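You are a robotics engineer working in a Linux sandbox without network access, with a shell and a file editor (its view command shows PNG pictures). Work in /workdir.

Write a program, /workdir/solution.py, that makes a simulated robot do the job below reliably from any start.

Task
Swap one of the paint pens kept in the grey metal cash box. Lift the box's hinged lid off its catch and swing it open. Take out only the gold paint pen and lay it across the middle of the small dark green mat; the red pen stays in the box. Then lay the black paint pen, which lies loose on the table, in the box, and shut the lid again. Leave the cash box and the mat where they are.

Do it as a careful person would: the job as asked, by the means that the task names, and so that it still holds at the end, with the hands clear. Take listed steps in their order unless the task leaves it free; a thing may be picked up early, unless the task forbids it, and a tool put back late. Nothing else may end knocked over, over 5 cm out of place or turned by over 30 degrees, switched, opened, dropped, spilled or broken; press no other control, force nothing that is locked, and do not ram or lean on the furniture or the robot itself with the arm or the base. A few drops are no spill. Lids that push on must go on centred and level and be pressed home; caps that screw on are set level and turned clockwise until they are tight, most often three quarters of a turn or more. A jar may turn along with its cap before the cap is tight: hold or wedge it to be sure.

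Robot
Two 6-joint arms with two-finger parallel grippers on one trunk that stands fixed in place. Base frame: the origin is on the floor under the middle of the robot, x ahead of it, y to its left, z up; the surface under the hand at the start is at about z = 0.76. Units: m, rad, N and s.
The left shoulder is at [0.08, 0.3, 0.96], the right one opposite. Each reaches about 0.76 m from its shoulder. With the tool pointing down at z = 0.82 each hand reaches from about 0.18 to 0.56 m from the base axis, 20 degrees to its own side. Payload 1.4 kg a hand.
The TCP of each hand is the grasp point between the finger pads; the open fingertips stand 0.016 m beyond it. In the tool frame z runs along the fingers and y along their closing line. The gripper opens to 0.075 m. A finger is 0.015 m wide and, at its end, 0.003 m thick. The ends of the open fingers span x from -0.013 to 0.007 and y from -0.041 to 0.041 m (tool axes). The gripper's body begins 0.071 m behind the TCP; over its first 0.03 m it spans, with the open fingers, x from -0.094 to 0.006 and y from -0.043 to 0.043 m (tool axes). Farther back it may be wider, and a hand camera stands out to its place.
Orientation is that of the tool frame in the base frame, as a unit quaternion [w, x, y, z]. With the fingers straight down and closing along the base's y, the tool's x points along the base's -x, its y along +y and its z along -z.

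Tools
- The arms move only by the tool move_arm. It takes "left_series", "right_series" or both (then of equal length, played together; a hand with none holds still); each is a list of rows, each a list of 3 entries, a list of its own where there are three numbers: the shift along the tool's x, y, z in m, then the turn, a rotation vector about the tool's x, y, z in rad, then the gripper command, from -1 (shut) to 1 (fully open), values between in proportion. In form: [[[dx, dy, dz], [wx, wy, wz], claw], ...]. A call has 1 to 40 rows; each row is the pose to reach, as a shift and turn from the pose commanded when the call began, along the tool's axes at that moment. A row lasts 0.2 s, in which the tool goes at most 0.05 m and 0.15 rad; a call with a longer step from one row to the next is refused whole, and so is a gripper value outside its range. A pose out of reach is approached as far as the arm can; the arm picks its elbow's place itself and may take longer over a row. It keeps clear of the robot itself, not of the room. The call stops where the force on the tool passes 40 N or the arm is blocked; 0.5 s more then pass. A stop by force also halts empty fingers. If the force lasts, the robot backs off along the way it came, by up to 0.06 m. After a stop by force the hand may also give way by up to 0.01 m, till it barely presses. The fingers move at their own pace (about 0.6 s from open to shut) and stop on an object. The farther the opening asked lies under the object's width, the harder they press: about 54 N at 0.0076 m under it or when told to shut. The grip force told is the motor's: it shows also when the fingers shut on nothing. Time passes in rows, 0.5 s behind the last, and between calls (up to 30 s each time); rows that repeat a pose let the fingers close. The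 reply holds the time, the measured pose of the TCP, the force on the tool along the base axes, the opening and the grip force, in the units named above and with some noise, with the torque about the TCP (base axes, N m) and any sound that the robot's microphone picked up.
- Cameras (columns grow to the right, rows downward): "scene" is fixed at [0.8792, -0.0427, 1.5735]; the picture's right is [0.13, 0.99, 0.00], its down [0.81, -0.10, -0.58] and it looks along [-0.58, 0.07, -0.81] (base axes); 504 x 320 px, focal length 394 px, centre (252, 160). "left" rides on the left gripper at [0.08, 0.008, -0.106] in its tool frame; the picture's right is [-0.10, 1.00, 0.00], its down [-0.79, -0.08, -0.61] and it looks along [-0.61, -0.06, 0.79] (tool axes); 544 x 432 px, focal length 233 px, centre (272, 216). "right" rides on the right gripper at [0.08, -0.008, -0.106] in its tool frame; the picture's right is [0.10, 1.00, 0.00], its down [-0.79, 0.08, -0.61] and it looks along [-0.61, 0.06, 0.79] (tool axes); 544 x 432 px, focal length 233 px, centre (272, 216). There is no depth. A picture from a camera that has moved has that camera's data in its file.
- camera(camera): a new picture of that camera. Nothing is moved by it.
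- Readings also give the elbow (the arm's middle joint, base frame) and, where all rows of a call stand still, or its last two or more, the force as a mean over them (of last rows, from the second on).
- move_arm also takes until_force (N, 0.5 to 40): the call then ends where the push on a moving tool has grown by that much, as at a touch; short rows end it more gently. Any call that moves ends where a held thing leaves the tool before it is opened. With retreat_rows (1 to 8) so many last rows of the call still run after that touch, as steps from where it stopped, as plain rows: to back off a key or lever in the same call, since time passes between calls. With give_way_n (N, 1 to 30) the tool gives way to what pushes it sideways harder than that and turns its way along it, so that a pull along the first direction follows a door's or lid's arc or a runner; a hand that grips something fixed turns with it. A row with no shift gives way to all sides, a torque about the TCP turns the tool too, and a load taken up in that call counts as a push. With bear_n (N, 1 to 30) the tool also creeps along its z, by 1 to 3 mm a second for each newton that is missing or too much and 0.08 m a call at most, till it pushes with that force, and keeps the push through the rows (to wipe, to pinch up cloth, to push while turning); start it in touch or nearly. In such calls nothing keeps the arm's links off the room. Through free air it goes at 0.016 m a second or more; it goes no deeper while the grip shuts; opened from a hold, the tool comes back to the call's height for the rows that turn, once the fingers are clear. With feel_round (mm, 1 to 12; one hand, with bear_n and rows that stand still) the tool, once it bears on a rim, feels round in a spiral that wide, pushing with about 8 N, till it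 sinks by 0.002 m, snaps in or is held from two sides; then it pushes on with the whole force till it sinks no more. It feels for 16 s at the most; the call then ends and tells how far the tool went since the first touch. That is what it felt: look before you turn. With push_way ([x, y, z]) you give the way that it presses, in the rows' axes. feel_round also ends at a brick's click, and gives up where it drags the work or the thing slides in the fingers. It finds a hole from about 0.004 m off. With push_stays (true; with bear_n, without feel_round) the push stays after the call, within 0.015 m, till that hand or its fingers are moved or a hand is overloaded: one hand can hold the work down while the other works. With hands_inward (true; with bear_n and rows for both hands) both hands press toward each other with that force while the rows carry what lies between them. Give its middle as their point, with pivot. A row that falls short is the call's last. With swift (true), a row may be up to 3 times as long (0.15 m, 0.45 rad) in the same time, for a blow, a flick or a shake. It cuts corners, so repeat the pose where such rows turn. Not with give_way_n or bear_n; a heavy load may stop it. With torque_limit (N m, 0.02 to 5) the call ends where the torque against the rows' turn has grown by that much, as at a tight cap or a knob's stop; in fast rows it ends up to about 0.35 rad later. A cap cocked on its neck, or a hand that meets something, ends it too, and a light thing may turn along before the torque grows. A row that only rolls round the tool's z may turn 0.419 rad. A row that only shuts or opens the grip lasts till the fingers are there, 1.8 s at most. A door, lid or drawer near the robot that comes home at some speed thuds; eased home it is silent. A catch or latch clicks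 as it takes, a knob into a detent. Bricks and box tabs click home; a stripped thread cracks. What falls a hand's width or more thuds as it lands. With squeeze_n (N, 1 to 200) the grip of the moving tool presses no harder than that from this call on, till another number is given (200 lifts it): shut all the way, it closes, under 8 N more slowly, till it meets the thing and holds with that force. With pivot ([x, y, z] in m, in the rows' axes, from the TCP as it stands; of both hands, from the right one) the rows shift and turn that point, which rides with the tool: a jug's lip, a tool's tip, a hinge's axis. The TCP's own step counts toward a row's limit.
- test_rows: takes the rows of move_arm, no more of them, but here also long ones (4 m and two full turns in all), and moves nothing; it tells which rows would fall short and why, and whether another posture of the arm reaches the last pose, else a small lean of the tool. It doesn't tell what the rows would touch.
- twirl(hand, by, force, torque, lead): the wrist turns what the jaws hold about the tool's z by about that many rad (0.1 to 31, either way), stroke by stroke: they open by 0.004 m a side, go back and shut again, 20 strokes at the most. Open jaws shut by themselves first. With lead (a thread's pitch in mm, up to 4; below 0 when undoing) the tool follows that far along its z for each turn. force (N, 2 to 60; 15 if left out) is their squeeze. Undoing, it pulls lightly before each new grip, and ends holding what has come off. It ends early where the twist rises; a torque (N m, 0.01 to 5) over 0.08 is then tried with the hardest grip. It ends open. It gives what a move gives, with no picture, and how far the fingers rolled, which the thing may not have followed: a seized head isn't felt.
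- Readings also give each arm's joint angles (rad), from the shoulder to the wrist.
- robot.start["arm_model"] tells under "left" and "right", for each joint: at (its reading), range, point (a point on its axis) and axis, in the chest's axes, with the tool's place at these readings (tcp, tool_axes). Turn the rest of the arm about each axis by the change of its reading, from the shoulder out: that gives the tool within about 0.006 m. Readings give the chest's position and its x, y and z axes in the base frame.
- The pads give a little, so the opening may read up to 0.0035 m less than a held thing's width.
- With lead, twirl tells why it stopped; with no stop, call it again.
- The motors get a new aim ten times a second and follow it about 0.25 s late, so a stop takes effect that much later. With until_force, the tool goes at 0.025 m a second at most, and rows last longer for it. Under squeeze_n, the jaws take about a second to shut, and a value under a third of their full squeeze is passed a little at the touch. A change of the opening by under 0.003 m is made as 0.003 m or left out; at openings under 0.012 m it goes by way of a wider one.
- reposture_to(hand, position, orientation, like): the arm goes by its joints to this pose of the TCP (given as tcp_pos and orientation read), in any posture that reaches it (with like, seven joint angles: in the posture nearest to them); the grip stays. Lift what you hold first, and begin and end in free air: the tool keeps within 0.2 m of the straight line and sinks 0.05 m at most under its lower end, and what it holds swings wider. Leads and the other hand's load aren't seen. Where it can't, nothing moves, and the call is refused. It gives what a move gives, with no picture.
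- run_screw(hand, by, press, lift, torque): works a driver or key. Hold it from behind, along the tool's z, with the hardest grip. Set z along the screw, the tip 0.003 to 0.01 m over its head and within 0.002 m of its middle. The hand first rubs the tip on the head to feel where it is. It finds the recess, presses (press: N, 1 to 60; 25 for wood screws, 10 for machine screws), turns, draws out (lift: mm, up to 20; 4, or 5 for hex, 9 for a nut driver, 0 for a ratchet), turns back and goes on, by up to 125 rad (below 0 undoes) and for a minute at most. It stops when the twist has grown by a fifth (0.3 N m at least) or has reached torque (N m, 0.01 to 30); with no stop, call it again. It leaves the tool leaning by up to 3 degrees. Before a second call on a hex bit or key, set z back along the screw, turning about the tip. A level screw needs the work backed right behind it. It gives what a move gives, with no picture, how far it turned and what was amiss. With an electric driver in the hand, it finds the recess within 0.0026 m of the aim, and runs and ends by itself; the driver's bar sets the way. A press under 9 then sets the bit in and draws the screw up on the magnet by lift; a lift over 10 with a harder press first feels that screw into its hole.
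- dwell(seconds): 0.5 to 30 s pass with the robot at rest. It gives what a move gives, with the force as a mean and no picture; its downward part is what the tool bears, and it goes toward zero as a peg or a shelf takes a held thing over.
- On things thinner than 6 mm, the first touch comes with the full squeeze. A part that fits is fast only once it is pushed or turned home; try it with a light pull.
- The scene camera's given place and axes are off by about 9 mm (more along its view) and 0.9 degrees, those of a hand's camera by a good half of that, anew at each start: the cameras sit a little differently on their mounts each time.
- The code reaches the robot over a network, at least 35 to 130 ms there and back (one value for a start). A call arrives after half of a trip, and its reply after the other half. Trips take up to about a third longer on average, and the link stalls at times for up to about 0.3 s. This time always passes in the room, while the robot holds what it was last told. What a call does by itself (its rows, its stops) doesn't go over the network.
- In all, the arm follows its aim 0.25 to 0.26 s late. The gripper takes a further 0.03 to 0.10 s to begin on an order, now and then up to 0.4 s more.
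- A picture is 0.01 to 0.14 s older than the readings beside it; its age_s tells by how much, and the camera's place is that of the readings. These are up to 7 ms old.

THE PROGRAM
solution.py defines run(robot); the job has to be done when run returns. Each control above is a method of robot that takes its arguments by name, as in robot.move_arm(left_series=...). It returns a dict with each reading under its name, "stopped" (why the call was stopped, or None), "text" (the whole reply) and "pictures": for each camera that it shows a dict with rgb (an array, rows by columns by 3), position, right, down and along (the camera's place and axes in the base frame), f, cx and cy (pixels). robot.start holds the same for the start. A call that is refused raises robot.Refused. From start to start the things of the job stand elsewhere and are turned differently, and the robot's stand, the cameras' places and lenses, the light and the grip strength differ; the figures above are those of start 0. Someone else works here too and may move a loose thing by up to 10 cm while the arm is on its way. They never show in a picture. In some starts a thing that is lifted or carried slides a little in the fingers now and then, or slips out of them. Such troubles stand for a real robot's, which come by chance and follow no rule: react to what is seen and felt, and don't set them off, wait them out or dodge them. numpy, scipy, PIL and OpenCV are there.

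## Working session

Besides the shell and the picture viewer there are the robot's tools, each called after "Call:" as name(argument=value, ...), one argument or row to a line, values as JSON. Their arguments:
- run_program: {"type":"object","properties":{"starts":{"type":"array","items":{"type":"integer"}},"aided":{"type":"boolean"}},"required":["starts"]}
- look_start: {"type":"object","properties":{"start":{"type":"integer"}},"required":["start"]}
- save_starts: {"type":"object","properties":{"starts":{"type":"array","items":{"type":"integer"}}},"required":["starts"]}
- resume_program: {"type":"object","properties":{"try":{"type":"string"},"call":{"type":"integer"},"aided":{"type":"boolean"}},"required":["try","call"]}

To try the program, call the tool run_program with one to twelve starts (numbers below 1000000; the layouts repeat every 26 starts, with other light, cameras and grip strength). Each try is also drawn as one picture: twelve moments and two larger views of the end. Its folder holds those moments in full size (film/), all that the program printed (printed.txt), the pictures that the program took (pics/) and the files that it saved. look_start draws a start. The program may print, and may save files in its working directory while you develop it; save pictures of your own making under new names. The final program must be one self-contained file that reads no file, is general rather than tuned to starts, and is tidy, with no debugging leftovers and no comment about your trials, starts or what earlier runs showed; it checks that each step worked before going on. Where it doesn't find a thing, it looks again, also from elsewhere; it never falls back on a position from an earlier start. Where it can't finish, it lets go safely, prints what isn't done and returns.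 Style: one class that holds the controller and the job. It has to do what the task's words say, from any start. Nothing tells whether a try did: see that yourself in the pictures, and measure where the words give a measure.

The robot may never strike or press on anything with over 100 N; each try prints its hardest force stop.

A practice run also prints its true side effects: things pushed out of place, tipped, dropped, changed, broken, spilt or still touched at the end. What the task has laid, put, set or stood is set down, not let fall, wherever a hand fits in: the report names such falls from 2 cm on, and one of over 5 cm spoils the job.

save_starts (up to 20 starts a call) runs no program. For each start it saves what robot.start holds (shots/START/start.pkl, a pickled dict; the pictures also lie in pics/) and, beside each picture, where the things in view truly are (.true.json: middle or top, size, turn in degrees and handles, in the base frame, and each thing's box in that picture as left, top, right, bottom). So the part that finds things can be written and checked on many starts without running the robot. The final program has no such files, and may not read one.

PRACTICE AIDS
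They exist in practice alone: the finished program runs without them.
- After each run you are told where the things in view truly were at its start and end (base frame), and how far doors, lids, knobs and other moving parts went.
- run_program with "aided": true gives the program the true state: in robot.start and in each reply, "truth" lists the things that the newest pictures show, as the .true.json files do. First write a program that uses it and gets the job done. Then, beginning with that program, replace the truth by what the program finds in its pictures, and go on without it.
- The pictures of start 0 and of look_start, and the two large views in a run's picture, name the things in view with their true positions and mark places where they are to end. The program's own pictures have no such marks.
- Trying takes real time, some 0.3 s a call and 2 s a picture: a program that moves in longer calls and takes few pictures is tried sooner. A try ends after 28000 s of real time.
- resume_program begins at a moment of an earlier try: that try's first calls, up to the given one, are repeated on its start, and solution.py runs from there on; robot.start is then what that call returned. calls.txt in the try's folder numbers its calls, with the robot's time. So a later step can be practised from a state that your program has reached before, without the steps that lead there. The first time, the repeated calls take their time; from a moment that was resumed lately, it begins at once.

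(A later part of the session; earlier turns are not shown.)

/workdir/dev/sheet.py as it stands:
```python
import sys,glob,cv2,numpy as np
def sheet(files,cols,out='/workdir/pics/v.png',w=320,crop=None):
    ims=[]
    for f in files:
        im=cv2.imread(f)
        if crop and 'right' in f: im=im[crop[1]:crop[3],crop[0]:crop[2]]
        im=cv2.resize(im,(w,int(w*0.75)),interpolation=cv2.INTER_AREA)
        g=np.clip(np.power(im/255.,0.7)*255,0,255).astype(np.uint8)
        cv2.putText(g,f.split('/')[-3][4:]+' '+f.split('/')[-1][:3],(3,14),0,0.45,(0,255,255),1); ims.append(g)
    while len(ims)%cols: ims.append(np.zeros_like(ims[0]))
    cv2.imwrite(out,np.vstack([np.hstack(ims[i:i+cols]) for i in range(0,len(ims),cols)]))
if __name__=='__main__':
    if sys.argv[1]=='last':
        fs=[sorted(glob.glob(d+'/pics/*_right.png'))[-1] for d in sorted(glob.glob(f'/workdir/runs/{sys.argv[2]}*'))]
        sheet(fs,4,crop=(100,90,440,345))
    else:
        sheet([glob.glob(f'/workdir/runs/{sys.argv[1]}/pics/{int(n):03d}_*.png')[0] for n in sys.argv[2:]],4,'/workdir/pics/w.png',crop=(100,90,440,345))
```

Call:
run_program(
  starts=[112,113,114,115,116,117,118,119,120,121,122,123],
  aided=false,
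)

```text
start 112: the program ran to its end; ended at 276 s after 230 calls; force stops 0; side effects: none; picture: runs/074_start112/film.png
truly, at the start (base frame, m): cash box lid middle [0.47, 0.098, 0.836], turned to -0.0 degrees (shut 0.0, open 105.0); small craft mat middle [0.474, -0.069, 0.761], turned -46.0 degrees; paint pen middle [0.336, -0.08, 0.766], turned -90.0 degrees; cash box middle [0.47, 0.1, 0.786], turned 0.0 degrees; tape backing middle [0.627, -0.243, 0.76], its own corners [[0.63, -0.216, 0.76], [0.603, -0.23, 0.76], [0.624, -0.269, 0.76], [0.651, -0.255, 0.76]], 100% lying open; tape backing middle [0.574, -0.136, 0.76], its own corners [[0.61, -0.116, 0.76], [0.536, -0.12, 0.76], [0.538, -0.156, 0.76], [0.613, -0.152, 0.76]], 100% lying open; paint pen cap middle [0.283, -0.081, 0.766], turned -90.0 degrees; ribbon offcut middle [0.64, -0.367, 0.762]; paper scrap middle [0.633, -0.502, 0.761], its own corners [[0.679, -0.466, 0.76], [0.574, -0.5, 0.76], [0.586, -0.538, 0.76], [0.691, -0.504, 0.76]], 100% lying open; fern gift bag middle [0.686, 0.501, 0.861]; water glass middle [0.3, -0.633, 0.813], turned -90.0 degrees; cellophane sleeve middle [0.724, -0.162, 0.76], its own corners [[0.84, -0.147, 0.76], [0.672, -0.058, 0.76], [0.608, -0.177, 0.76], [0.776, -0.266, 0.76]], 100% lying open; bottle cap middle [0.694, 0.534, 0.914], turned -83.0 degrees; soap box middle [0.665, -0.556, 0.79], turned -164.0 degrees; shower gel bottle middle [0.694, 0.534, 0.837], turned -83.0 degrees; leaflet middle [0.728, -0.15, 0.762], its own corners [[0.819, -0.139, 0.761], [0.687, -0.068, 0.761], [0.637, -0.161, 0.761], [0.769, -0.232, 0.761]], 100% lying open
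truly, at the end (base frame, m): cash box lid middle [0.474, 0.104, 0.836], turned to -0.0 degrees (shut 0.0, open 105.0); paint pen middle [0.481, -0.061, 0.769], turned -43.0 degrees; small craft mat middle [0.477, -0.067, 0.761], turned -45.0 degrees; paint pen cap middle [0.445, -0.099, 0.769], turned -43.0 degrees; water glass middle [0.3, -0.633, 0.813], turned -90.0 degrees; cash box middle [0.474, 0.107, 0.786], turned -3.0 degrees; tape backing middle [0.574, -0.136, 0.76], its own corners [[0.61, -0.116, 0.76], [0.536, -0.12, 0.76], [0.538, -0.156, 0.76], [0.613, -0.152, 0.76]], 100% lying open; tape backing middle [0.627, -0.243, 0.76], its own corners [[0.63, -0.216, 0.76], [0.603, -0.23, 0.76], [0.624, -0.269, 0.76], [0.651, -0.255, 0.76]], 100% lying open; ribbon offcut middle [0.64, -0.367, 0.762]; empty gift bag middle [0.415, -0.715, 0.861]; paper scrap middle [0.633, -0.502, 0.761], its own corners [[0.679, -0.466, 0.76], [0.574, -0.5, 0.76], [0.586, -0.538, 0.76], [0.691, -0.504, 0.76]], 100% lying open; fern gift bag middle [0.686, 0.501, 0.861]; bottle cap middle [0.694, 0.534, 0.914], turned -83.0 degrees
truly, parts that move: cash box lid turns from 0 (shut) to 105 (open) degrees: -0 at the start, -0 to 105 on the way, -0 at the end
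The gold pen lies across the mat, the black pen is in the box and the lid is shut.

start 113: the program ran to its end; ended at 361 s after 248 calls; force stops 1, the hardest at 40 N; side effects: none; picture: runs/074_start113/film.png
truly, at the start (base frame, m): cash box lid middle [0.47, 0.048, 0.836], turned to -0.0 degrees (shut 0.0, open 105.0); small craft mat middle [0.437, -0.3, 0.761], turned -70.0 degrees; paint pen middle [0.336, -0.13, 0.766], turned -90.0 degrees; paint pen cap middle [0.283, -0.131, 0.766], turned -90.0 degrees; tape backing middle [0.574, -0.186, 0.76], its own corners [[0.61, -0.166, 0.76], [0.536, -0.17, 0.76], [0.538, -0.206, 0.76], [0.613, -0.202, 0.76]], 100% lying open; tape backing middle [0.627, -0.293, 0.76], its own corners [[0.63, -0.266, 0.76], [0.603, -0.28, 0.76], [0.624, -0.319, 0.76], [0.651, -0.305, 0.76]], 100% lying open; 50 dollar hang tag middle [0.402, 0.537, 0.76], turned -177.0 degrees; 35 dollar hang tag middle [0.345, 0.537, 0.76], turned 180.0 degrees; cash box middle [0.47, 0.05, 0.786], turned 0.0 degrees; ribbon offcut middle [0.64, -0.417, 0.762]; fern gift bow middle [0.653, 0.441, 0.986], turned -88.0 degrees; fern gift bag middle [0.686, 0.451, 0.861]; bottle cap middle [0.694, 0.484, 0.914], turned -83.0 degrees; shower gel bottle middle [0.694, 0.484, 0.837], turned -83.0 degrees; cellophane sleeve middle [0.724, -0.212, 0.76], its own corners [[0.84, -0.197, 0.76], [0.672, -0.108, 0.76], [0.608, -0.227, 0.76], [0.776, -0.316, 0.76]], 100% lying open; tape roll middle [0.661, -0.08, 0.769], turned -90.0 degrees
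truly, at the end (base frame, m): cash box lid middle [0.474, 0.052, 0.836], turned to -0.0 degrees (shut 0.0, open 105.0); paint pen middle [0.439, -0.298, 0.768], turned -71.0 degrees; small craft mat middle [0.437, -0.3, 0.761], turned -70.0 degrees; paint pen cap middle [0.389, -0.316, 0.769], turned -71.0 degrees; 35 dollar hang tag middle [0.345, 0.537, 0.76], turned 180.0 degrees; 50 dollar hang tag middle [0.402, 0.537, 0.76], turned -177.0 degrees; tape backing middle [0.574, -0.186, 0.76], its own corners [[0.61, -0.166, 0.76], [0.536, -0.17, 0.76], [0.538, -0.206, 0.76], [0.613, -0.202, 0.76]], 100% lying open; cash box middle [0.474, 0.055, 0.786], turned 1.0 degrees; water glass middle [0.3, -0.683, 0.813], turned -90.0 degrees; tape backing middle [0.627, -0.293, 0.76], its own corners [[0.63, -0.266, 0.76], [0.603, -0.28, 0.76], [0.624, -0.319, 0.76], [0.651, -0.305, 0.76]], 100% lying open; fern gift bow middle [0.653, 0.441, 0.986], turned -88.0 degrees; ribbon offcut middle [0.64, -0.417, 0.762]; fern gift bag middle [0.686, 0.451, 0.861]; bottle cap middle [0.694, 0.484, 0.914], turned -83.0 degrees; paper scrap middle [0.633, -0.552, 0.761], its own corners [[0.679, -0.516, 0.76], [0.574, -0.55, 0.76], [0.586, -0.588, 0.76], [0.691, -0.554, 0.76]], 100% lying open; shower gel bottle middle [0.694, 0.484, 0.837], turned -83.0 degrees
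truly, parts that move: cash box lid turns from 0 (shut) to 105 (open) degrees: -0 at the start, -0 to 105 on the way, -0 at the end
The gold pen lies across the mat, the black pen is in the box and the lid is shut.

start 114: the program ran to its end; ended at 261 s after 177 calls; force stops 0; side effects: none; picture: runs/074_start114/film.png
truly, at the start (base frame, m): cash box lid middle [0.47, 0.048, 0.836], turned to -0.0 degrees (shut 0.0, open 105.0); small craft mat middle [0.414, -0.207, 0.761], turned -32.0 degrees; paint pen middle [0.336, -0.13, 0.766], turned -90.0 degrees; paint pen cap middle [0.283, -0.131, 0.766], turned -90.0 degrees; tape backing middle [0.574, -0.186, 0.76], its own corners [[0.61, -0.166, 0.76], [0.536, -0.17, 0.76], [0.538, -0.206, 0.76], [0.613, -0.202, 0.76]], 100% lying open; tape backing middle [0.627, -0.293, 0.76], its own corners [[0.63, -0.266, 0.76], [0.603, -0.28, 0.76], [0.624, -0.319, 0.76], [0.651, -0.305, 0.76]], 100% lying open; 50 dollar hang tag middle [0.402, 0.537, 0.76], turned -177.0 degrees; 35 dollar hang tag middle [0.345, 0.537, 0.76], turned 180.0 degrees; cash box middle [0.47, 0.05, 0.786], turned 0.0 degrees; 25 dollar hang tag middle [0.288, 0.537, 0.76], turned 177.0 degrees; packed bath pouf middle [0.646, 0.467, 0.815], turned -86.0 degrees; fern gift bow middle [0.653, 0.441, 0.986], turned -88.0 degrees; body mist bottle middle [0.7, 0.409, 0.855], turned -85.0 degrees; fern gift bag middle [0.686, 0.451, 0.861]; fern gift bag front handle middle [0.671, 0.445, 1.003], turned -88.0 degrees; bottle cap middle [0.694, 0.484, 0.914], turned -83.0 degrees
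truly, at the end (base frame, m): cash box lid middle [0.47, 0.044, 0.836], turned to -0.0 degrees (shut 0.0, open 105.0); paint pen middle [0.412, -0.206, 0.768], turned -32.0 degrees; small craft mat middle [0.414, -0.207, 0.761], turned -32.0 degrees; paint pen cap middle [0.385, -0.251, 0.769], turned -32.0 degrees; 25 dollar hang tag middle [0.288, 0.537, 0.76], turned 177.0 degrees; 35 dollar hang tag middle [0.345, 0.537, 0.76], turned 180.0 degrees; 50 dollar hang tag middle [0.402, 0.537, 0.76], turned -177.0 degrees; tape backing middle [0.574, -0.186, 0.76], its own corners [[0.61, -0.166, 0.76], [0.536, -0.17, 0.76], [0.538, -0.206, 0.76], [0.613, -0.202, 0.76]], 100% lying open; tape backing middle [0.627, -0.293, 0.76], its own corners [[0.63, -0.266, 0.76], [0.603, -0.28, 0.76], [0.624, -0.319, 0.76], [0.651, -0.305, 0.76]], 100% lying open; fern gift bow middle [0.653, 0.441, 0.986], turned -88.0 degrees; cash box middle [0.47, 0.046, 0.786], turned -3.0 degrees; packed bath pouf middle [0.646, 0.467, 0.815], turned -86.0 degrees; ribbon offcut middle [0.64, -0.417, 0.762]; fern gift bag front handle middle [0.671, 0.445, 1.003], turned -88.0 degrees; fern gift bag middle [0.686, 0.451, 0.861]; body mist bottle middle [0.7, 0.409, 0.855], turned -85.0 degrees
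truly, parts that move: cash box lid turns from 0 (shut) to 105 (open) degrees: -0 at the start, -0 to 105 on the way, -0 at the end
The gold pen lies across the mat, the black pen is in the box and the lid is shut.

start 115: the program ran to its end; ended at 284 s after 289 calls; force stops 0; side effects: none; picture: runs/074_start115/film.png
truly, at the start (base frame, m): cash box lid middle [0.47, 0.098, 0.836], turned to -0.0 degrees (shut 0.0, open 105.0); small craft mat middle [0.465, -0.062, 0.761], turned 30.0 degrees; paint pen middle [0.336, -0.08, 0.766], turned -90.0 degrees; cash box middle [0.47, 0.1, 0.786], turned 0.0 degrees; tape backing middle [0.627, -0.243, 0.76], its own corners [[0.63, -0.216, 0.76], [0.603, -0.23, 0.76], [0.624, -0.269, 0.76], [0.651, -0.255, 0.76]], 100% lying open; tape backing middle [0.574, -0.136, 0.76], its own corners [[0.61, -0.116, 0.76], [0.536, -0.12, 0.76], [0.538, -0.156, 0.76], [0.613, -0.152, 0.76]], 100% lying open; paint pen cap middle [0.283, -0.081, 0.766], turned -90.0 degrees; ribbon offcut middle [0.64, -0.367, 0.762]; 50 dollar hang tag middle [0.402, 0.587, 0.76], turned -177.0 degrees; 35 dollar hang tag middle [0.345, 0.587, 0.76], turned 180.0 degrees; paper scrap middle [0.633, -0.502, 0.761], its own corners [[0.679, -0.466, 0.76], [0.574, -0.5, 0.76], [0.586, -0.538, 0.76], [0.691, -0.504, 0.76]], 100% lying open; packed bath pouf middle [0.646, 0.517, 0.815], turned -86.0 degrees; 25 dollar hang tag middle [0.288, 0.587, 0.76], turned 177.0 degrees; fern gift bow middle [0.653, 0.491, 0.986], turned -88.0 degrees; body mist bottle middle [0.7, 0.459, 0.855], turned -85.0 degrees; fern gift bag middle [0.686, 0.501, 0.861]
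truly, at the end (base frame, m): cash box lid middle [0.473, 0.11, 0.836], turned to -0.0 degrees (shut 0.0, open 105.0); paint pen middle [0.461, -0.055, 0.769], turned 30.0 degrees; small craft mat middle [0.465, -0.062, 0.761], turned 30.0 degrees; paint pen middle [0.457, 0.088, 0.77], turned -88.0 degrees; 25 dollar hang tag middle [0.288, 0.587, 0.76], turned 177.0 degrees; 35 dollar hang tag middle [0.345, 0.587, 0.76], turned 180.0 degrees; 50 dollar hang tag middle [0.402, 0.587, 0.76], turned -177.0 degrees; water glass middle [0.3, -0.633, 0.813], turned -90.0 degrees; cash box middle [0.473, 0.113, 0.786], turned 2.0 degrees; paint pen cap middle [0.488, -0.1, 0.77], turned 30.0 degrees; tape backing middle [0.574, -0.136, 0.76], its own corners [[0.61, -0.116, 0.76], [0.536, -0.12, 0.76], [0.538, -0.156, 0.76], [0.613, -0.152, 0.76]], 100% lying open; tape backing middle [0.627, -0.243, 0.76], its own corners [[0.63, -0.216, 0.76], [0.603, -0.23, 0.76], [0.624, -0.269, 0.76], [0.651, -0.255, 0.76]], 100% lying open; ribbon offcut middle [0.64, -0.367, 0.762]; fern gift bow middle [0.653, 0.491, 0.986], turned -88.0 degrees; packed bath pouf middle [0.646, 0.517, 0.815], turned -86.0 degrees; empty gift bag middle [0.415, -0.715, 0.861]
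truly, parts that move: cash box lid turns from 0 (shut) to 105 (open) degrees: -0 at the start, -0 to 105 on the way, -0 at the end
The gold pen lies across the mat, the black pen is in the box and the lid is shut.

start 116: the program ran to its end; ended at 319 s after 208 calls; force stops 0; side effects: none; picture: runs/074_start116/film.png
truly, at the start (base frame, m): cash box lid middle [0.52, 0.098, 0.836], turned to -0.0 degrees (shut 0.0, open 105.0); small craft mat middle [0.52, -0.315, 0.761], turned -142.0 degrees; paint pen middle [0.386, -0.08, 0.766], turned -90.0 degrees; paint pen cap middle [0.333, -0.081, 0.766], turned -90.0 degrees; cash box middle [0.52, 0.1, 0.786], turned 0.0 degrees; tape backing middle [0.624, -0.136, 0.76], its own corners [[0.66, -0.116, 0.76], [0.586, -0.12, 0.76], [0.588, -0.156, 0.76], [0.663, -0.152, 0.76]], 100% lying open; tape backing middle [0.677, -0.243, 0.76], its own corners [[0.68, -0.216, 0.76], [0.653, -0.23, 0.76], [0.674, -0.269, 0.76], [0.701, -0.255, 0.76]], 100% lying open; 35 dollar hang tag middle [0.395, 0.587, 0.76], turned 180.0 degrees; 50 dollar hang tag middle [0.452, 0.587, 0.76], turned -177.0 degrees; 25 dollar hang tag middle [0.338, 0.587, 0.76], turned 177.0 degrees; ribbon offcut middle [0.69, -0.367, 0.762]; water glass middle [0.35, -0.633, 0.813], turned -90.0 degrees; paper scrap middle [0.683, -0.502, 0.761], its own corners [[0.729, -0.466, 0.76], [0.624, -0.5, 0.76], [0.636, -0.538, 0.76], [0.741, -0.504, 0.76]], 100% lying open; packed bath pouf middle [0.696, 0.517, 0.815], turned -86.0 degrees; fern gift bow middle [0.703, 0.491, 0.986], turned -88.0 degrees; body mist bottle middle [0.75, 0.459, 0.855], turned -85.0 degrees
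truly, at the end (base frame, m): cash box lid middle [0.524, 0.102, 0.836], turned to -0.0 degrees (shut 0.0, open 105.0); paint pen middle [0.524, -0.319, 0.768], turned -142.0 degrees; small craft mat middle [0.52, -0.315, 0.761], turned -142.0 degrees; paint pen cap middle [0.491, -0.278, 0.769], turned -142.0 degrees; 25 dollar hang tag middle [0.338, 0.587, 0.76], turned 177.0 degrees; 35 dollar hang tag middle [0.395, 0.587, 0.76], turned 180.0 degrees; water glass middle [0.35, -0.633, 0.813], turned -90.0 degrees; 50 dollar hang tag middle [0.452, 0.587, 0.76], turned -177.0 degrees; cash box middle [0.524, 0.104, 0.786], turned 0.0 degrees; paint pen middle [0.54, 0.104, 0.77], turned -90.0 degrees; tape backing middle [0.624, -0.136, 0.76], its own corners [[0.66, -0.116, 0.76], [0.586, -0.12, 0.76], [0.588, -0.156, 0.76], [0.663, -0.152, 0.76]], 100% lying open; empty gift bag middle [0.465, -0.715, 0.861]; tape backing middle [0.677, -0.243, 0.76], its own corners [[0.68, -0.216, 0.76], [0.653, -0.23, 0.76], [0.674, -0.269, 0.76], [0.701, -0.255, 0.76]], 100% lying open; ribbon offcut middle [0.69, -0.367, 0.762]; fern gift bow middle [0.703, 0.491, 0.986], turned -88.0 degrees; packed bath pouf middle [0.696, 0.517, 0.815], turned -86.0 degrees
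truly, parts that move: cash box lid turns from 0 (shut) to 105 (open) degrees: -0 at the start, -0 to 105 on the way, -0 at the end
The gold pen lies across the mat, the black pen is in the box and the lid is shut.

start 117: the program ran to its end; ended at 303 s after 212 calls; force stops 0; side effects: none; picture: runs/074_start117/film.png
truly, at the start (base frame, m): cash box lid middle [0.47, 0.048, 0.836], turned to -0.0 degrees (shut 0.0, open 105.0); small craft mat middle [0.467, -0.333, 0.761], turned -62.0 degrees; paint pen middle [0.336, -0.13, 0.766], turned -90.0 degrees; paint pen cap middle [0.283, -0.131, 0.766], turned -90.0 degrees; tape backing middle [0.574, -0.186, 0.76], its own corners [[0.61, -0.166, 0.76], [0.536, -0.17, 0.76], [0.538, -0.206, 0.76], [0.613, -0.202, 0.76]], 100% lying open; tape backing middle [0.627, -0.293, 0.76], its own corners [[0.63, -0.266, 0.76], [0.603, -0.28, 0.76], [0.624, -0.319, 0.76], [0.651, -0.305, 0.76]], 100% lying open; 50 dollar hang tag middle [0.402, 0.537, 0.76], turned -177.0 degrees; cash box middle [0.47, 0.05, 0.786], turned 0.0 degrees; 35 dollar hang tag middle [0.345, 0.537, 0.76], turned 180.0 degrees; 25 dollar hang tag middle [0.288, 0.537, 0.76], turned 177.0 degrees; ribbon offcut middle [0.64, -0.417, 0.762]; packed bath pouf middle [0.646, 0.467, 0.815], turned -86.0 degrees; fern gift bow middle [0.653, 0.441, 0.986], turned -88.0 degrees; body mist bottle middle [0.7, 0.409, 0.855], turned -85.0 degrees; fern gift bag middle [0.686, 0.451, 0.861]; bottle cap middle [0.694, 0.484, 0.914], turned -83.0 degrees
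truly, at the end (base frame, m): cash box lid middle [0.487, 0.052, 0.836], turned to -0.0 degrees (shut 0.0, open 105.0); paint pen middle [0.47, -0.329, 0.768], turned -60.0 degrees; small craft mat middle [0.467, -0.333, 0.761], turned -62.0 degrees; paint pen cap middle [0.425, -0.356, 0.769], turned -60.0 degrees; 25 dollar hang tag middle [0.288, 0.537, 0.76], turned 177.0 degrees; 35 dollar hang tag middle [0.345, 0.537, 0.76], turned 180.0 degrees; 50 dollar hang tag middle [0.402, 0.537, 0.76], turned -177.0 degrees; tape backing middle [0.574, -0.186, 0.76], its own corners [[0.61, -0.166, 0.76], [0.536, -0.17, 0.76], [0.538, -0.206, 0.76], [0.613, -0.202, 0.76]], 100% lying open; water glass middle [0.3, -0.683, 0.813], turned -90.0 degrees; tape backing middle [0.627, -0.293, 0.76], its own corners [[0.63, -0.266, 0.76], [0.603, -0.28, 0.76], [0.624, -0.319, 0.76], [0.651, -0.305, 0.76]], 100% lying open; cash box middle [0.487, 0.054, 0.786], turned -2.0 degrees; fern gift bow middle [0.653, 0.441, 0.986], turned -88.0 degrees; packed bath pouf middle [0.646, 0.467, 0.815], turned -86.0 degrees; ribbon offcut middle [0.64, -0.417, 0.762]; fern gift bag middle [0.686, 0.451, 0.861]; body mist bottle middle [0.7, 0.409, 0.855], turned -85.0 degrees
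truly, parts that move: cash box lid turns from 0 (shut) to 105 (open) degrees: -0 at the start, -0 to 105 on the way, -0 at the end
The gold pen lies across the mat, the black pen is in the box and the lid is shut.

start 118: the program ran to its end; ended at 282 s after 187 calls; force stops 0; side effects: none; picture: runs/074_start118/film.png
truly, at the start (base frame, m): cash box lid middle [0.47, 0.098, 0.836], turned to -0.0 degrees (shut 0.0, open 105.0); small craft mat middle [0.484, -0.205, 0.761], turned 11.0 degrees; paint pen middle [0.336, -0.08, 0.766], turned -90.0 degrees; cash box middle [0.47, 0.1, 0.786], turned 0.0 degrees; paint pen middle [0.486, 0.1, 0.77], turned -90.0 degrees; tape backing middle [0.627, -0.243, 0.76], its own corners [[0.63, -0.216, 0.76], [0.603, -0.23, 0.76], [0.624, -0.269, 0.76], [0.651, -0.255, 0.76]], 100% lying open; tape backing middle [0.574, -0.136, 0.76], its own corners [[0.61, -0.116, 0.76], [0.536, -0.12, 0.76], [0.538, -0.156, 0.76], [0.613, -0.152, 0.76]], 100% lying open; paint pen cap middle [0.283, -0.081, 0.766], turned -90.0 degrees; ribbon offcut middle [0.64, -0.367, 0.762]; 50 dollar hang tag middle [0.402, 0.587, 0.76], turned -177.0 degrees; paper scrap middle [0.633, -0.502, 0.761], its own corners [[0.679, -0.466, 0.76], [0.574, -0.5, 0.76], [0.586, -0.538, 0.76], [0.691, -0.504, 0.76]], 100% lying open; packed bath pouf middle [0.646, 0.517, 0.815], turned -86.0 degrees; fern gift bow middle [0.653, 0.491, 0.986], turned -88.0 degrees; clear cap middle [0.7, 0.459, 0.934], turned -85.0 degrees; body mist bottle middle [0.7, 0.459, 0.855], turned -85.0 degrees; fern gift bag middle [0.686, 0.501, 0.861]
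truly, at the end (base frame, m): cash box lid middle [0.475, 0.101, 0.836], turned to -0.0 degrees (shut 0.0, open 105.0); paint pen middle [0.482, -0.216, 0.769], turned -170.0 degrees; small craft mat middle [0.483, -0.206, 0.761], turned 11.0 degrees; cash box top [0.475, 0.104, 0.764], turned 0.0 degrees; paint pen cap middle [0.471, -0.164, 0.769], turned -170.0 degrees; 25 dollar hang tag middle [0.288, 0.587, 0.76], turned 177.0 degrees; 35 dollar hang tag middle [0.345, 0.587, 0.76], turned 180.0 degrees; 50 dollar hang tag middle [0.402, 0.587, 0.76], turned -177.0 degrees; water glass middle [0.3, -0.633, 0.813], turned -90.0 degrees; cash box middle [0.475, 0.104, 0.786], turned 0.0 degrees; tape backing middle [0.574, -0.136, 0.76], its own corners [[0.61, -0.116, 0.76], [0.536, -0.12, 0.76], [0.538, -0.156, 0.76], [0.613, -0.152, 0.76]], 100% lying open; tape backing middle [0.627, -0.243, 0.76], its own corners [[0.63, -0.216, 0.76], [0.603, -0.23, 0.76], [0.624, -0.269, 0.76], [0.651, -0.255, 0.76]], 100% lying open; ribbon offcut middle [0.64, -0.367, 0.762]; fern gift bow middle [0.653, 0.491, 0.986], turned -88.0 degrees; packed bath pouf middle [0.646, 0.517, 0.815], turned -86.0 degrees; clear cap middle [0.7, 0.459, 0.934], turned -85.0 degrees
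truly, parts that move: cash box lid turns from 0 (shut) to 105 (open) degrees: -0 at the start, -0 to 105 on the way, -0 at the end
The gold pen lies across the mat, the black pen is in the box and the lid is shut.

start 119: the program ran to its end; ended at 269 s after 275 calls; force stops 0; side effects: none; picture: runs/074_start119/film.png
truly, at the start (base frame, m): cash box lid middle [0.47, 0.148, 0.836], turned to -0.0 degrees (shut 0.0, open 105.0); small craft mat middle [0.411, -0.136, 0.761], turned 83.0 degrees; paint pen middle [0.336, -0.03, 0.766], turned -90.0 degrees; cash box middle [0.47, 0.15, 0.786], turned 0.0 degrees; ribbon offcut middle [0.64, -0.317, 0.762]; tape backing middle [0.627, -0.193, 0.76], its own corners [[0.63, -0.166, 0.76], [0.603, -0.18, 0.76], [0.624, -0.219, 0.76], [0.651, -0.205, 0.76]], 100% lying open; tape backing middle [0.574, -0.086, 0.76], its own corners [[0.61, -0.066, 0.76], [0.536, -0.07, 0.76], [0.538, -0.106, 0.76], [0.613, -0.102, 0.76]], 100% lying open; paint pen cap middle [0.283, -0.031, 0.766], turned -90.0 degrees; soap box middle [0.665, -0.506, 0.79], turned -164.0 degrees; 50 dollar hang tag middle [0.402, 0.637, 0.76], turned -177.0 degrees; packed bath pouf middle [0.646, 0.567, 0.815], turned -86.0 degrees; curling ribbon coil middle [0.732, 0.188, 0.772]; body mist bottle middle [0.7, 0.509, 0.855], turned -85.0 degrees; 35 dollar hang tag middle [0.345, 0.637, 0.76], turned 180.0 degrees; curling ribbon middle [0.735, 0.185, 0.763]; fern gift bag middle [0.686, 0.551, 0.861]
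truly, at the end (base frame, m): cash box lid middle [0.48, 0.148, 0.836], turned to -0.0 degrees (shut 0.0, open 105.0); paint pen middle [0.419, -0.138, 0.769], turned -98.0 degrees; small craft mat middle [0.412, -0.136, 0.761], turned 82.0 degrees; paint pen cap middle [0.367, -0.133, 0.77], turned -98.0 degrees; water glass middle [0.3, -0.583, 0.813], turned -90.0 degrees; cash box middle [0.48, 0.15, 0.786], turned 1.0 degrees; 25 dollar hang tag middle [0.288, 0.637, 0.76], turned 177.0 degrees; 35 dollar hang tag middle [0.345, 0.637, 0.76], turned 180.0 degrees; empty gift bag middle [0.415, -0.665, 0.861]; 50 dollar hang tag middle [0.402, 0.637, 0.76], turned -177.0 degrees; ribbon offcut middle [0.64, -0.317, 0.762]; tape backing middle [0.627, -0.193, 0.76], its own corners [[0.63, -0.166, 0.76], [0.603, -0.18, 0.76], [0.624, -0.219, 0.76], [0.651, -0.205, 0.76]], 100% lying open; tape backing middle [0.574, -0.086, 0.76], its own corners [[0.61, -0.066, 0.76], [0.536, -0.07, 0.76], [0.538, -0.106, 0.76], [0.613, -0.102, 0.76]], 100% lying open; packed bath pouf middle [0.646, 0.567, 0.815], turned -86.0 degrees; body mist bottle middle [0.7, 0.509, 0.855], turned -85.0 degrees; fern gift bag middle [0.686, 0.551, 0.861]
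truly, parts that move: cash box lid turns from 0 (shut) to 105 (open) degrees: -0 at the start, -0 to 105 on the way, -0 at the end
The gold pen lies across the mat, the black pen is in the box and the lid is shut.

start 120: the program ran to its end; ended at 329 s after 315 calls; force stops 0; side effects: none; picture: runs/074_start120/film.png
truly, at the start (base frame, m): cash box lid middle [0.47, 0.098, 0.836], turned to -0.0 degrees (shut 0.0, open 105.0); small craft mat middle [0.363, -0.216, 0.761], turned 165.0 degrees; paint pen middle [0.336, -0.08, 0.766], turned -90.0 degrees; cash box middle [0.47, 0.1, 0.786], turned 0.0 degrees; tape backing middle [0.627, -0.243, 0.76], its own corners [[0.63, -0.216, 0.76], [0.603, -0.23, 0.76], [0.624, -0.269, 0.76], [0.651, -0.255, 0.76]], 100% lying open; tape backing middle [0.574, -0.136, 0.76], its own corners [[0.61, -0.116, 0.76], [0.536, -0.12, 0.76], [0.538, -0.156, 0.76], [0.613, -0.152, 0.76]], 100% lying open; paint pen cap middle [0.283, -0.081, 0.766], turned -90.0 degrees; ribbon offcut middle [0.64, -0.367, 0.762]; 50 dollar hang tag middle [0.402, 0.587, 0.76], turned -177.0 degrees; 35 dollar hang tag middle [0.345, 0.587, 0.76], turned 180.0 degrees; paper scrap middle [0.633, -0.502, 0.761], its own corners [[0.679, -0.466, 0.76], [0.574, -0.5, 0.76], [0.586, -0.538, 0.76], [0.691, -0.504, 0.76]], 100% lying open; packed bath pouf middle [0.646, 0.517, 0.815], turned -86.0 degrees; 25 dollar hang tag middle [0.288, 0.587, 0.76], turned 177.0 degrees; fern gift bow middle [0.653, 0.491, 0.986], turned -88.0 degrees; body mist bottle middle [0.7, 0.459, 0.855], turned -85.0 degrees; fern gift bag middle [0.686, 0.501, 0.861]
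truly, at the end (base frame, m): cash box lid middle [0.473, 0.107, 0.836], turned to -0.0 degrees (shut 0.0, open 105.0); paint pen middle [0.359, -0.212, 0.768], turned 165.0 degrees; small craft mat middle [0.363, -0.216, 0.761], turned 165.0 degrees; paint pen cap middle [0.346, -0.262, 0.769], turned 165.0 degrees; 25 dollar hang tag middle [0.288, 0.587, 0.76], turned 177.0 degrees; 35 dollar hang tag middle [0.345, 0.587, 0.76], turned 180.0 degrees; 50 dollar hang tag middle [0.402, 0.587, 0.76], turned -177.0 degrees; water glass middle [0.3, -0.633, 0.813], turned -90.0 degrees; cash box middle [0.473, 0.109, 0.786], turned -1.0 degrees; tape backing middle [0.574, -0.136, 0.76], its own corners [[0.61, -0.116, 0.76], [0.536, -0.12, 0.76], [0.538, -0.156, 0.76], [0.613, -0.152, 0.76]], 100% lying open; tape backing middle [0.627, -0.243, 0.76], its own corners [[0.63, -0.216, 0.76], [0.603, -0.23, 0.76], [0.624, -0.269, 0.76], [0.651, -0.255, 0.76]], 100% lying open; ribbon offcut middle [0.64, -0.367, 0.762]; fern gift bow middle [0.653, 0.491, 0.986], turned -88.0 degrees; empty gift bag back handle middle [0.415, -0.698, 1.007], turned -88.0 degrees; packed bath pouf middle [0.646, 0.517, 0.815], turned -86.0 degrees; empty gift bag middle [0.415, -0.715, 0.861]
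truly, parts that move: cash box lid turns from 0 (shut) to 105 (open) degrees: -0 at the start, -0 to 105 on the way, -0 at the end
The gold pen lies across the mat, the black pen is in the box and the lid is shut.

start 121: the program ran to its end; ended at 275 s after 175 calls; force stops 0; side effects: none; picture: runs/074_start121/film.png
truly, at the start (base frame, m): cash box lid middle [0.52, 0.098, 0.836], turned to -0.0 degrees (shut 0.0, open 105.0); small craft mat middle [0.437, -0.218, 0.761], turned 64.0 degrees; paint pen middle [0.386, -0.08, 0.766], turned -90.0 degrees; cash box middle [0.52, 0.1, 0.786], turned 0.0 degrees; paint pen cap middle [0.333, -0.081, 0.766], turned -90.0 degrees; paint pen middle [0.536, 0.1, 0.77], turned -90.0 degrees; tape backing middle [0.624, -0.136, 0.76], its own corners [[0.66, -0.116, 0.76], [0.586, -0.12, 0.76], [0.588, -0.156, 0.76], [0.663, -0.152, 0.76]], 100% lying open; tape backing middle [0.677, -0.243, 0.76], its own corners [[0.68, -0.216, 0.76], [0.653, -0.23, 0.76], [0.674, -0.269, 0.76], [0.701, -0.255, 0.76]], 100% lying open; 35 dollar hang tag middle [0.395, 0.587, 0.76], turned 180.0 degrees; 50 dollar hang tag middle [0.452, 0.587, 0.76], turned -177.0 degrees; ribbon offcut middle [0.69, -0.367, 0.762]; packed bath pouf middle [0.696, 0.517, 0.815], turned -86.0 degrees; fern gift bow middle [0.703, 0.491, 0.986], turned -88.0 degrees; body mist bottle middle [0.75, 0.459, 0.855], turned -85.0 degrees; fern gift bag middle [0.736, 0.501, 0.861]; bottle cap middle [0.744, 0.534, 0.914], turned -83.0 degrees
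truly, at the end (base frame, m): cash box lid middle [0.525, 0.106, 0.836], turned to -0.0 degrees (shut 0.0, open 105.0); paint pen middle [0.441, -0.215, 0.768], turned -116.0 degrees; small craft mat middle [0.435, -0.219, 0.761], turned 63.0 degrees; cash box top [0.525, 0.108, 0.764], turned 0.0 degrees; paint pen cap middle [0.394, -0.192, 0.769], turned -116.0 degrees; 25 dollar hang tag middle [0.338, 0.587, 0.76], turned 177.0 degrees; 35 dollar hang tag middle [0.395, 0.587, 0.76], turned 180.0 degrees; water glass middle [0.35, -0.633, 0.813], turned -90.0 degrees; 50 dollar hang tag middle [0.452, 0.587, 0.76], turned -177.0 degrees; cash box middle [0.525, 0.108, 0.786], turned 0.0 degrees; empty gift bag middle [0.465, -0.715, 0.861]; tape backing middle [0.624, -0.136, 0.76], its own corners [[0.66, -0.116, 0.76], [0.586, -0.12, 0.76], [0.588, -0.156, 0.76], [0.663, -0.152, 0.76]], 100% lying open; tape backing middle [0.677, -0.243, 0.76], its own corners [[0.68, -0.216, 0.76], [0.653, -0.23, 0.76], [0.674, -0.269, 0.76], [0.701, -0.255, 0.76]], 100% lying open; ribbon offcut middle [0.69, -0.367, 0.762]; fern gift bow middle [0.703, 0.491, 0.986], turned -88.0 degrees; packed bath pouf middle [0.696, 0.517, 0.815], turned -86.0 degrees
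truly, parts that move: cash box lid turns from 0 (shut) to 105 (open) degrees: -0 at the start, -0 to 105 on the way, -0 at the end
The gold pen lies across the mat, the black pen is in the box and the lid is shut.

start 122: the program ran to its end; ended at 300 s after 196 calls; force stops 0; side effects: none; picture: runs/074_start122/film.png
truly, at the start (base frame, m): cash box lid middle [0.52, 0.148, 0.836], turned to -0.0 degrees (shut 0.0, open 105.0); small craft mat middle [0.393, -0.121, 0.761], turned -96.0 degrees; paint pen middle [0.386, -0.03, 0.766], turned -90.0 degrees; cash box middle [0.52, 0.15, 0.786], turned 0.0 degrees; paint pen cap middle [0.333, -0.031, 0.766], turned -90.0 degrees; ribbon offcut middle [0.69, -0.317, 0.762]; tape backing middle [0.677, -0.193, 0.76], its own corners [[0.68, -0.166, 0.76], [0.653, -0.18, 0.76], [0.674, -0.219, 0.76], [0.701, -0.205, 0.76]], 100% lying open; tape backing middle [0.624, -0.086, 0.76], its own corners [[0.66, -0.066, 0.76], [0.586, -0.07, 0.76], [0.588, -0.106, 0.76], [0.663, -0.102, 0.76]], 100% lying open; 35 dollar hang tag middle [0.395, 0.637, 0.76], turned 180.0 degrees; 50 dollar hang tag middle [0.452, 0.637, 0.76], turned -177.0 degrees; 25 dollar hang tag middle [0.338, 0.637, 0.76], turned 177.0 degrees; soap box middle [0.715, -0.506, 0.79], turned -164.0 degrees; packed bath pouf middle [0.696, 0.567, 0.815], turned -86.0 degrees; fern gift bow middle [0.703, 0.541, 0.986], turned -88.0 degrees; body mist bottle middle [0.75, 0.509, 0.855], turned -85.0 degrees; curling ribbon coil middle [0.782, 0.188, 0.772]
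truly, at the end (base frame, m): cash box lid middle [0.52, 0.155, 0.836], turned to -0.0 degrees (shut 0.0, open 105.0); paint pen middle [0.397, -0.122, 0.768], turned -95.0 degrees; small craft mat middle [0.394, -0.121, 0.761], turned -96.0 degrees; paint pen cap middle [0.345, -0.118, 0.769], turned -95.0 degrees; water glass middle [0.35, -0.583, 0.813], turned -90.0 degrees; cash box middle [0.52, 0.157, 0.786], turned -1.0 degrees; 25 dollar hang tag middle [0.338, 0.637, 0.76], turned 177.0 degrees; 35 dollar hang tag middle [0.395, 0.637, 0.76], turned 180.0 degrees; empty gift bag middle [0.465, -0.665, 0.861]; 50 dollar hang tag middle [0.452, 0.637, 0.76], turned -177.0 degrees; ribbon offcut middle [0.69, -0.317, 0.762]; paper scrap middle [0.683, -0.452, 0.761], its own corners [[0.729, -0.416, 0.76], [0.624, -0.45, 0.76], [0.636, -0.488, 0.76], [0.741, -0.454, 0.76]], 100% lying open; tape backing middle [0.677, -0.193, 0.76], its own corners [[0.68, -0.166, 0.76], [0.653, -0.18, 0.76], [0.674, -0.219, 0.76], [0.701, -0.205, 0.76]], 100% lying open; tape backing middle [0.624, -0.086, 0.76], its own corners [[0.66, -0.066, 0.76], [0.586, -0.07, 0.76], [0.588, -0.106, 0.76], [0.663, -0.102, 0.76]], 100% lying open
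truly, parts that move: cash box lid turns from 0 (shut) to 105 (open) degrees: -0 at the start, -0 to 105 on the way, -0 at the end
The gold pen lies across the mat, the black pen is in the box and the lid is shut.

start 123: the program ran to its end; ended at 259 s after 169 calls; force stops 0; side effects: none; picture: runs/074_start123/film.png
truly, at the start (base frame, m): cash box lid middle [0.52, 0.048, 0.836], turned to -0.0 degrees (shut 0.0, open 105.0); paint pen middle [0.486, 0.033, 0.77], turned -90.0 degrees; small craft mat middle [0.526, -0.148, 0.761], turned -37.0 degrees; paint pen middle [0.386, -0.13, 0.766], turned -90.0 degrees; paint pen cap middle [0.333, -0.131, 0.766], turned -90.0 degrees; 35 dollar hang tag middle [0.395, 0.537, 0.76], turned 180.0 degrees; 50 dollar hang tag middle [0.452, 0.537, 0.76], turned -177.0 degrees; 25 dollar hang tag middle [0.338, 0.537, 0.76], turned 177.0 degrees; tape backing middle [0.624, -0.186, 0.76], its own corners [[0.66, -0.166, 0.76], [0.586, -0.17, 0.76], [0.588, -0.206, 0.76], [0.663, -0.202, 0.76]], 100% lying open; cash box middle [0.52, 0.05, 0.786], turned 0.0 degrees; tape backing middle [0.677, -0.293, 0.76], its own corners [[0.68, -0.266, 0.76], [0.653, -0.28, 0.76], [0.674, -0.319, 0.76], [0.701, -0.305, 0.76]], 100% lying open; ribbon offcut middle [0.69, -0.417, 0.762]; fern gift bow middle [0.703, 0.441, 0.986], turned -88.0 degrees; fern gift bag middle [0.736, 0.451, 0.861]; bottle cap middle [0.744, 0.484, 0.914], turned -83.0 degrees; water glass middle [0.35, -0.683, 0.813], turned -90.0 degrees
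truly, at the end (base frame, m): cash box lid middle [0.521, 0.059, 0.836], turned to -0.0 degrees (shut 0.0, open 105.0); paint pen middle [0.53, -0.143, 0.769], turned -37.0 degrees; small craft mat middle [0.526, -0.148, 0.761], turned -37.0 degrees; 25 dollar hang tag middle [0.338, 0.537, 0.76], turned 177.0 degrees; 35 dollar hang tag middle [0.395, 0.537, 0.76], turned 180.0 degrees; paint pen cap middle [0.499, -0.186, 0.77], turned -37.0 degrees; 50 dollar hang tag middle [0.452, 0.537, 0.76], turned -177.0 degrees; water glass middle [0.35, -0.683, 0.813], turned -90.0 degrees; cash box middle [0.521, 0.062, 0.786], turned 1.0 degrees; tape backing middle [0.624, -0.186, 0.76], its own corners [[0.66, -0.166, 0.76], [0.586, -0.17, 0.76], [0.588, -0.206, 0.76], [0.663, -0.202, 0.76]], 100% lying open; tape backing middle [0.677, -0.293, 0.76], its own corners [[0.68, -0.266, 0.76], [0.653, -0.28, 0.76], [0.674, -0.319, 0.76], [0.701, -0.305, 0.76]], 100% lying open; fern gift bow middle [0.703, 0.441, 0.986], turned -88.0 degrees; ribbon offcut middle [0.69, -0.417, 0.762]
truly, parts that move: cash box lid turns from 0 (shut) to 105 (open) degrees: -0 at the start, -0 to 105 on the way, -0 at the end
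The gold pen lies across the mat, the black pen is in the box and the lid is shut.
```

```bash
cd /workdir; python dev/sheet.py last 074; for d in runs/074_start*; do echo $d $(grep -c reposture $d/calls.txt) $(wc -l < $d/calls.txt); done; grep -n -B6 -A3 reposture runs/074_start113/calls.txt | cut -c1-220; ls runs/074_start113 runs/074_start113/pics | head -80
```

```text
runs/074_start112 0 230
runs/074_start113 6 248
runs/074_start114 0 177
runs/074_start115 0 289
runs/074_start116 2 208
runs/074_start117 0 212
runs/074_start118 0 187
runs/074_start119 0 275
runs/074_start120 0 315
runs/074_start121 0 175
runs/074_start122 0 196
runs/074_start123 0 169
74-74 101.8 s move_arm
75-75 104.4 s move_arm
76-76 107.0 s move_arm
77-77 109.0 s move_arm
78-78 110.2 s move_arm
79-79 112.5 s move_arm
80:80 113.3 s reposture_to
81:81 114.1 s reposture_to
82-82 115.2 s move_arm
83-83 115.3 s camera
84-84 115.6 s camera
--
163-163 230.2 s move_arm
164-164 232.8 s move_arm
165-165 235.4 s move_arm
166-166 237.2 s move_arm
167-167 238.5 s move_arm
168-168 240.2 s move_arm
169:169 241.1 s reposture_to
170:170 241.9 s reposture_to
171-171 242.9 s move_arm
172-172 242.9 s camera
173-173 244.0 s move_arm
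--
241-241 349.1 s move_arm
242-242 352.6 s move_arm
243-243 354.5 s move_arm
244-244 355.5 s move_arm
245-245 356.5 s move_arm
246-246 359.5 s move_arm
247:247 360.4 s reposture_to
248:248 361.2 s reposture_to
runs/074_start113:
calls.txt
film
film.png
pics
printed.txt
solution.py

runs/074_start113/pics:
000_left.json
000_left.png
000_right.json
000_right.png
000_scene.json
000_scene.png
002_right.json
002_right.png
003_scene.json
003_scene.png
005_right.json
005_right.png
008_scene.json
008_scene.png
051_right.json
051_right.png
052_right.json
052_right.png
053_scene.json
053_scene.png
055_right.json
055_right.png
056_scene.json
056_scene.png
058_right.json
058_right.png
061_right.json
061_right.png
062_right.json
062_right.png
066_right.json
066_right.png
084_right.json
084_right.png
100_right.json
100_right.png
101_right.json
101_right.png
103_right.json
103_right.png
104_right.json
104_right.png
109_right.json
109_right.png
126_right.json
126_right.png
140_right.json
140_right.png
152_right.json
152_right.png
160_right.json
160_right.png
162_right.json
162_right.png
164_right.json
164_right.png
165_right.json
165_right.png
167_right.json
167_right.png
171_right.json
171_right.png
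187_right.json
187_right.png
202_right.json
202_right.png
204_right.json
204_right.png
213_right.json
213_right.png
231_right.json
```

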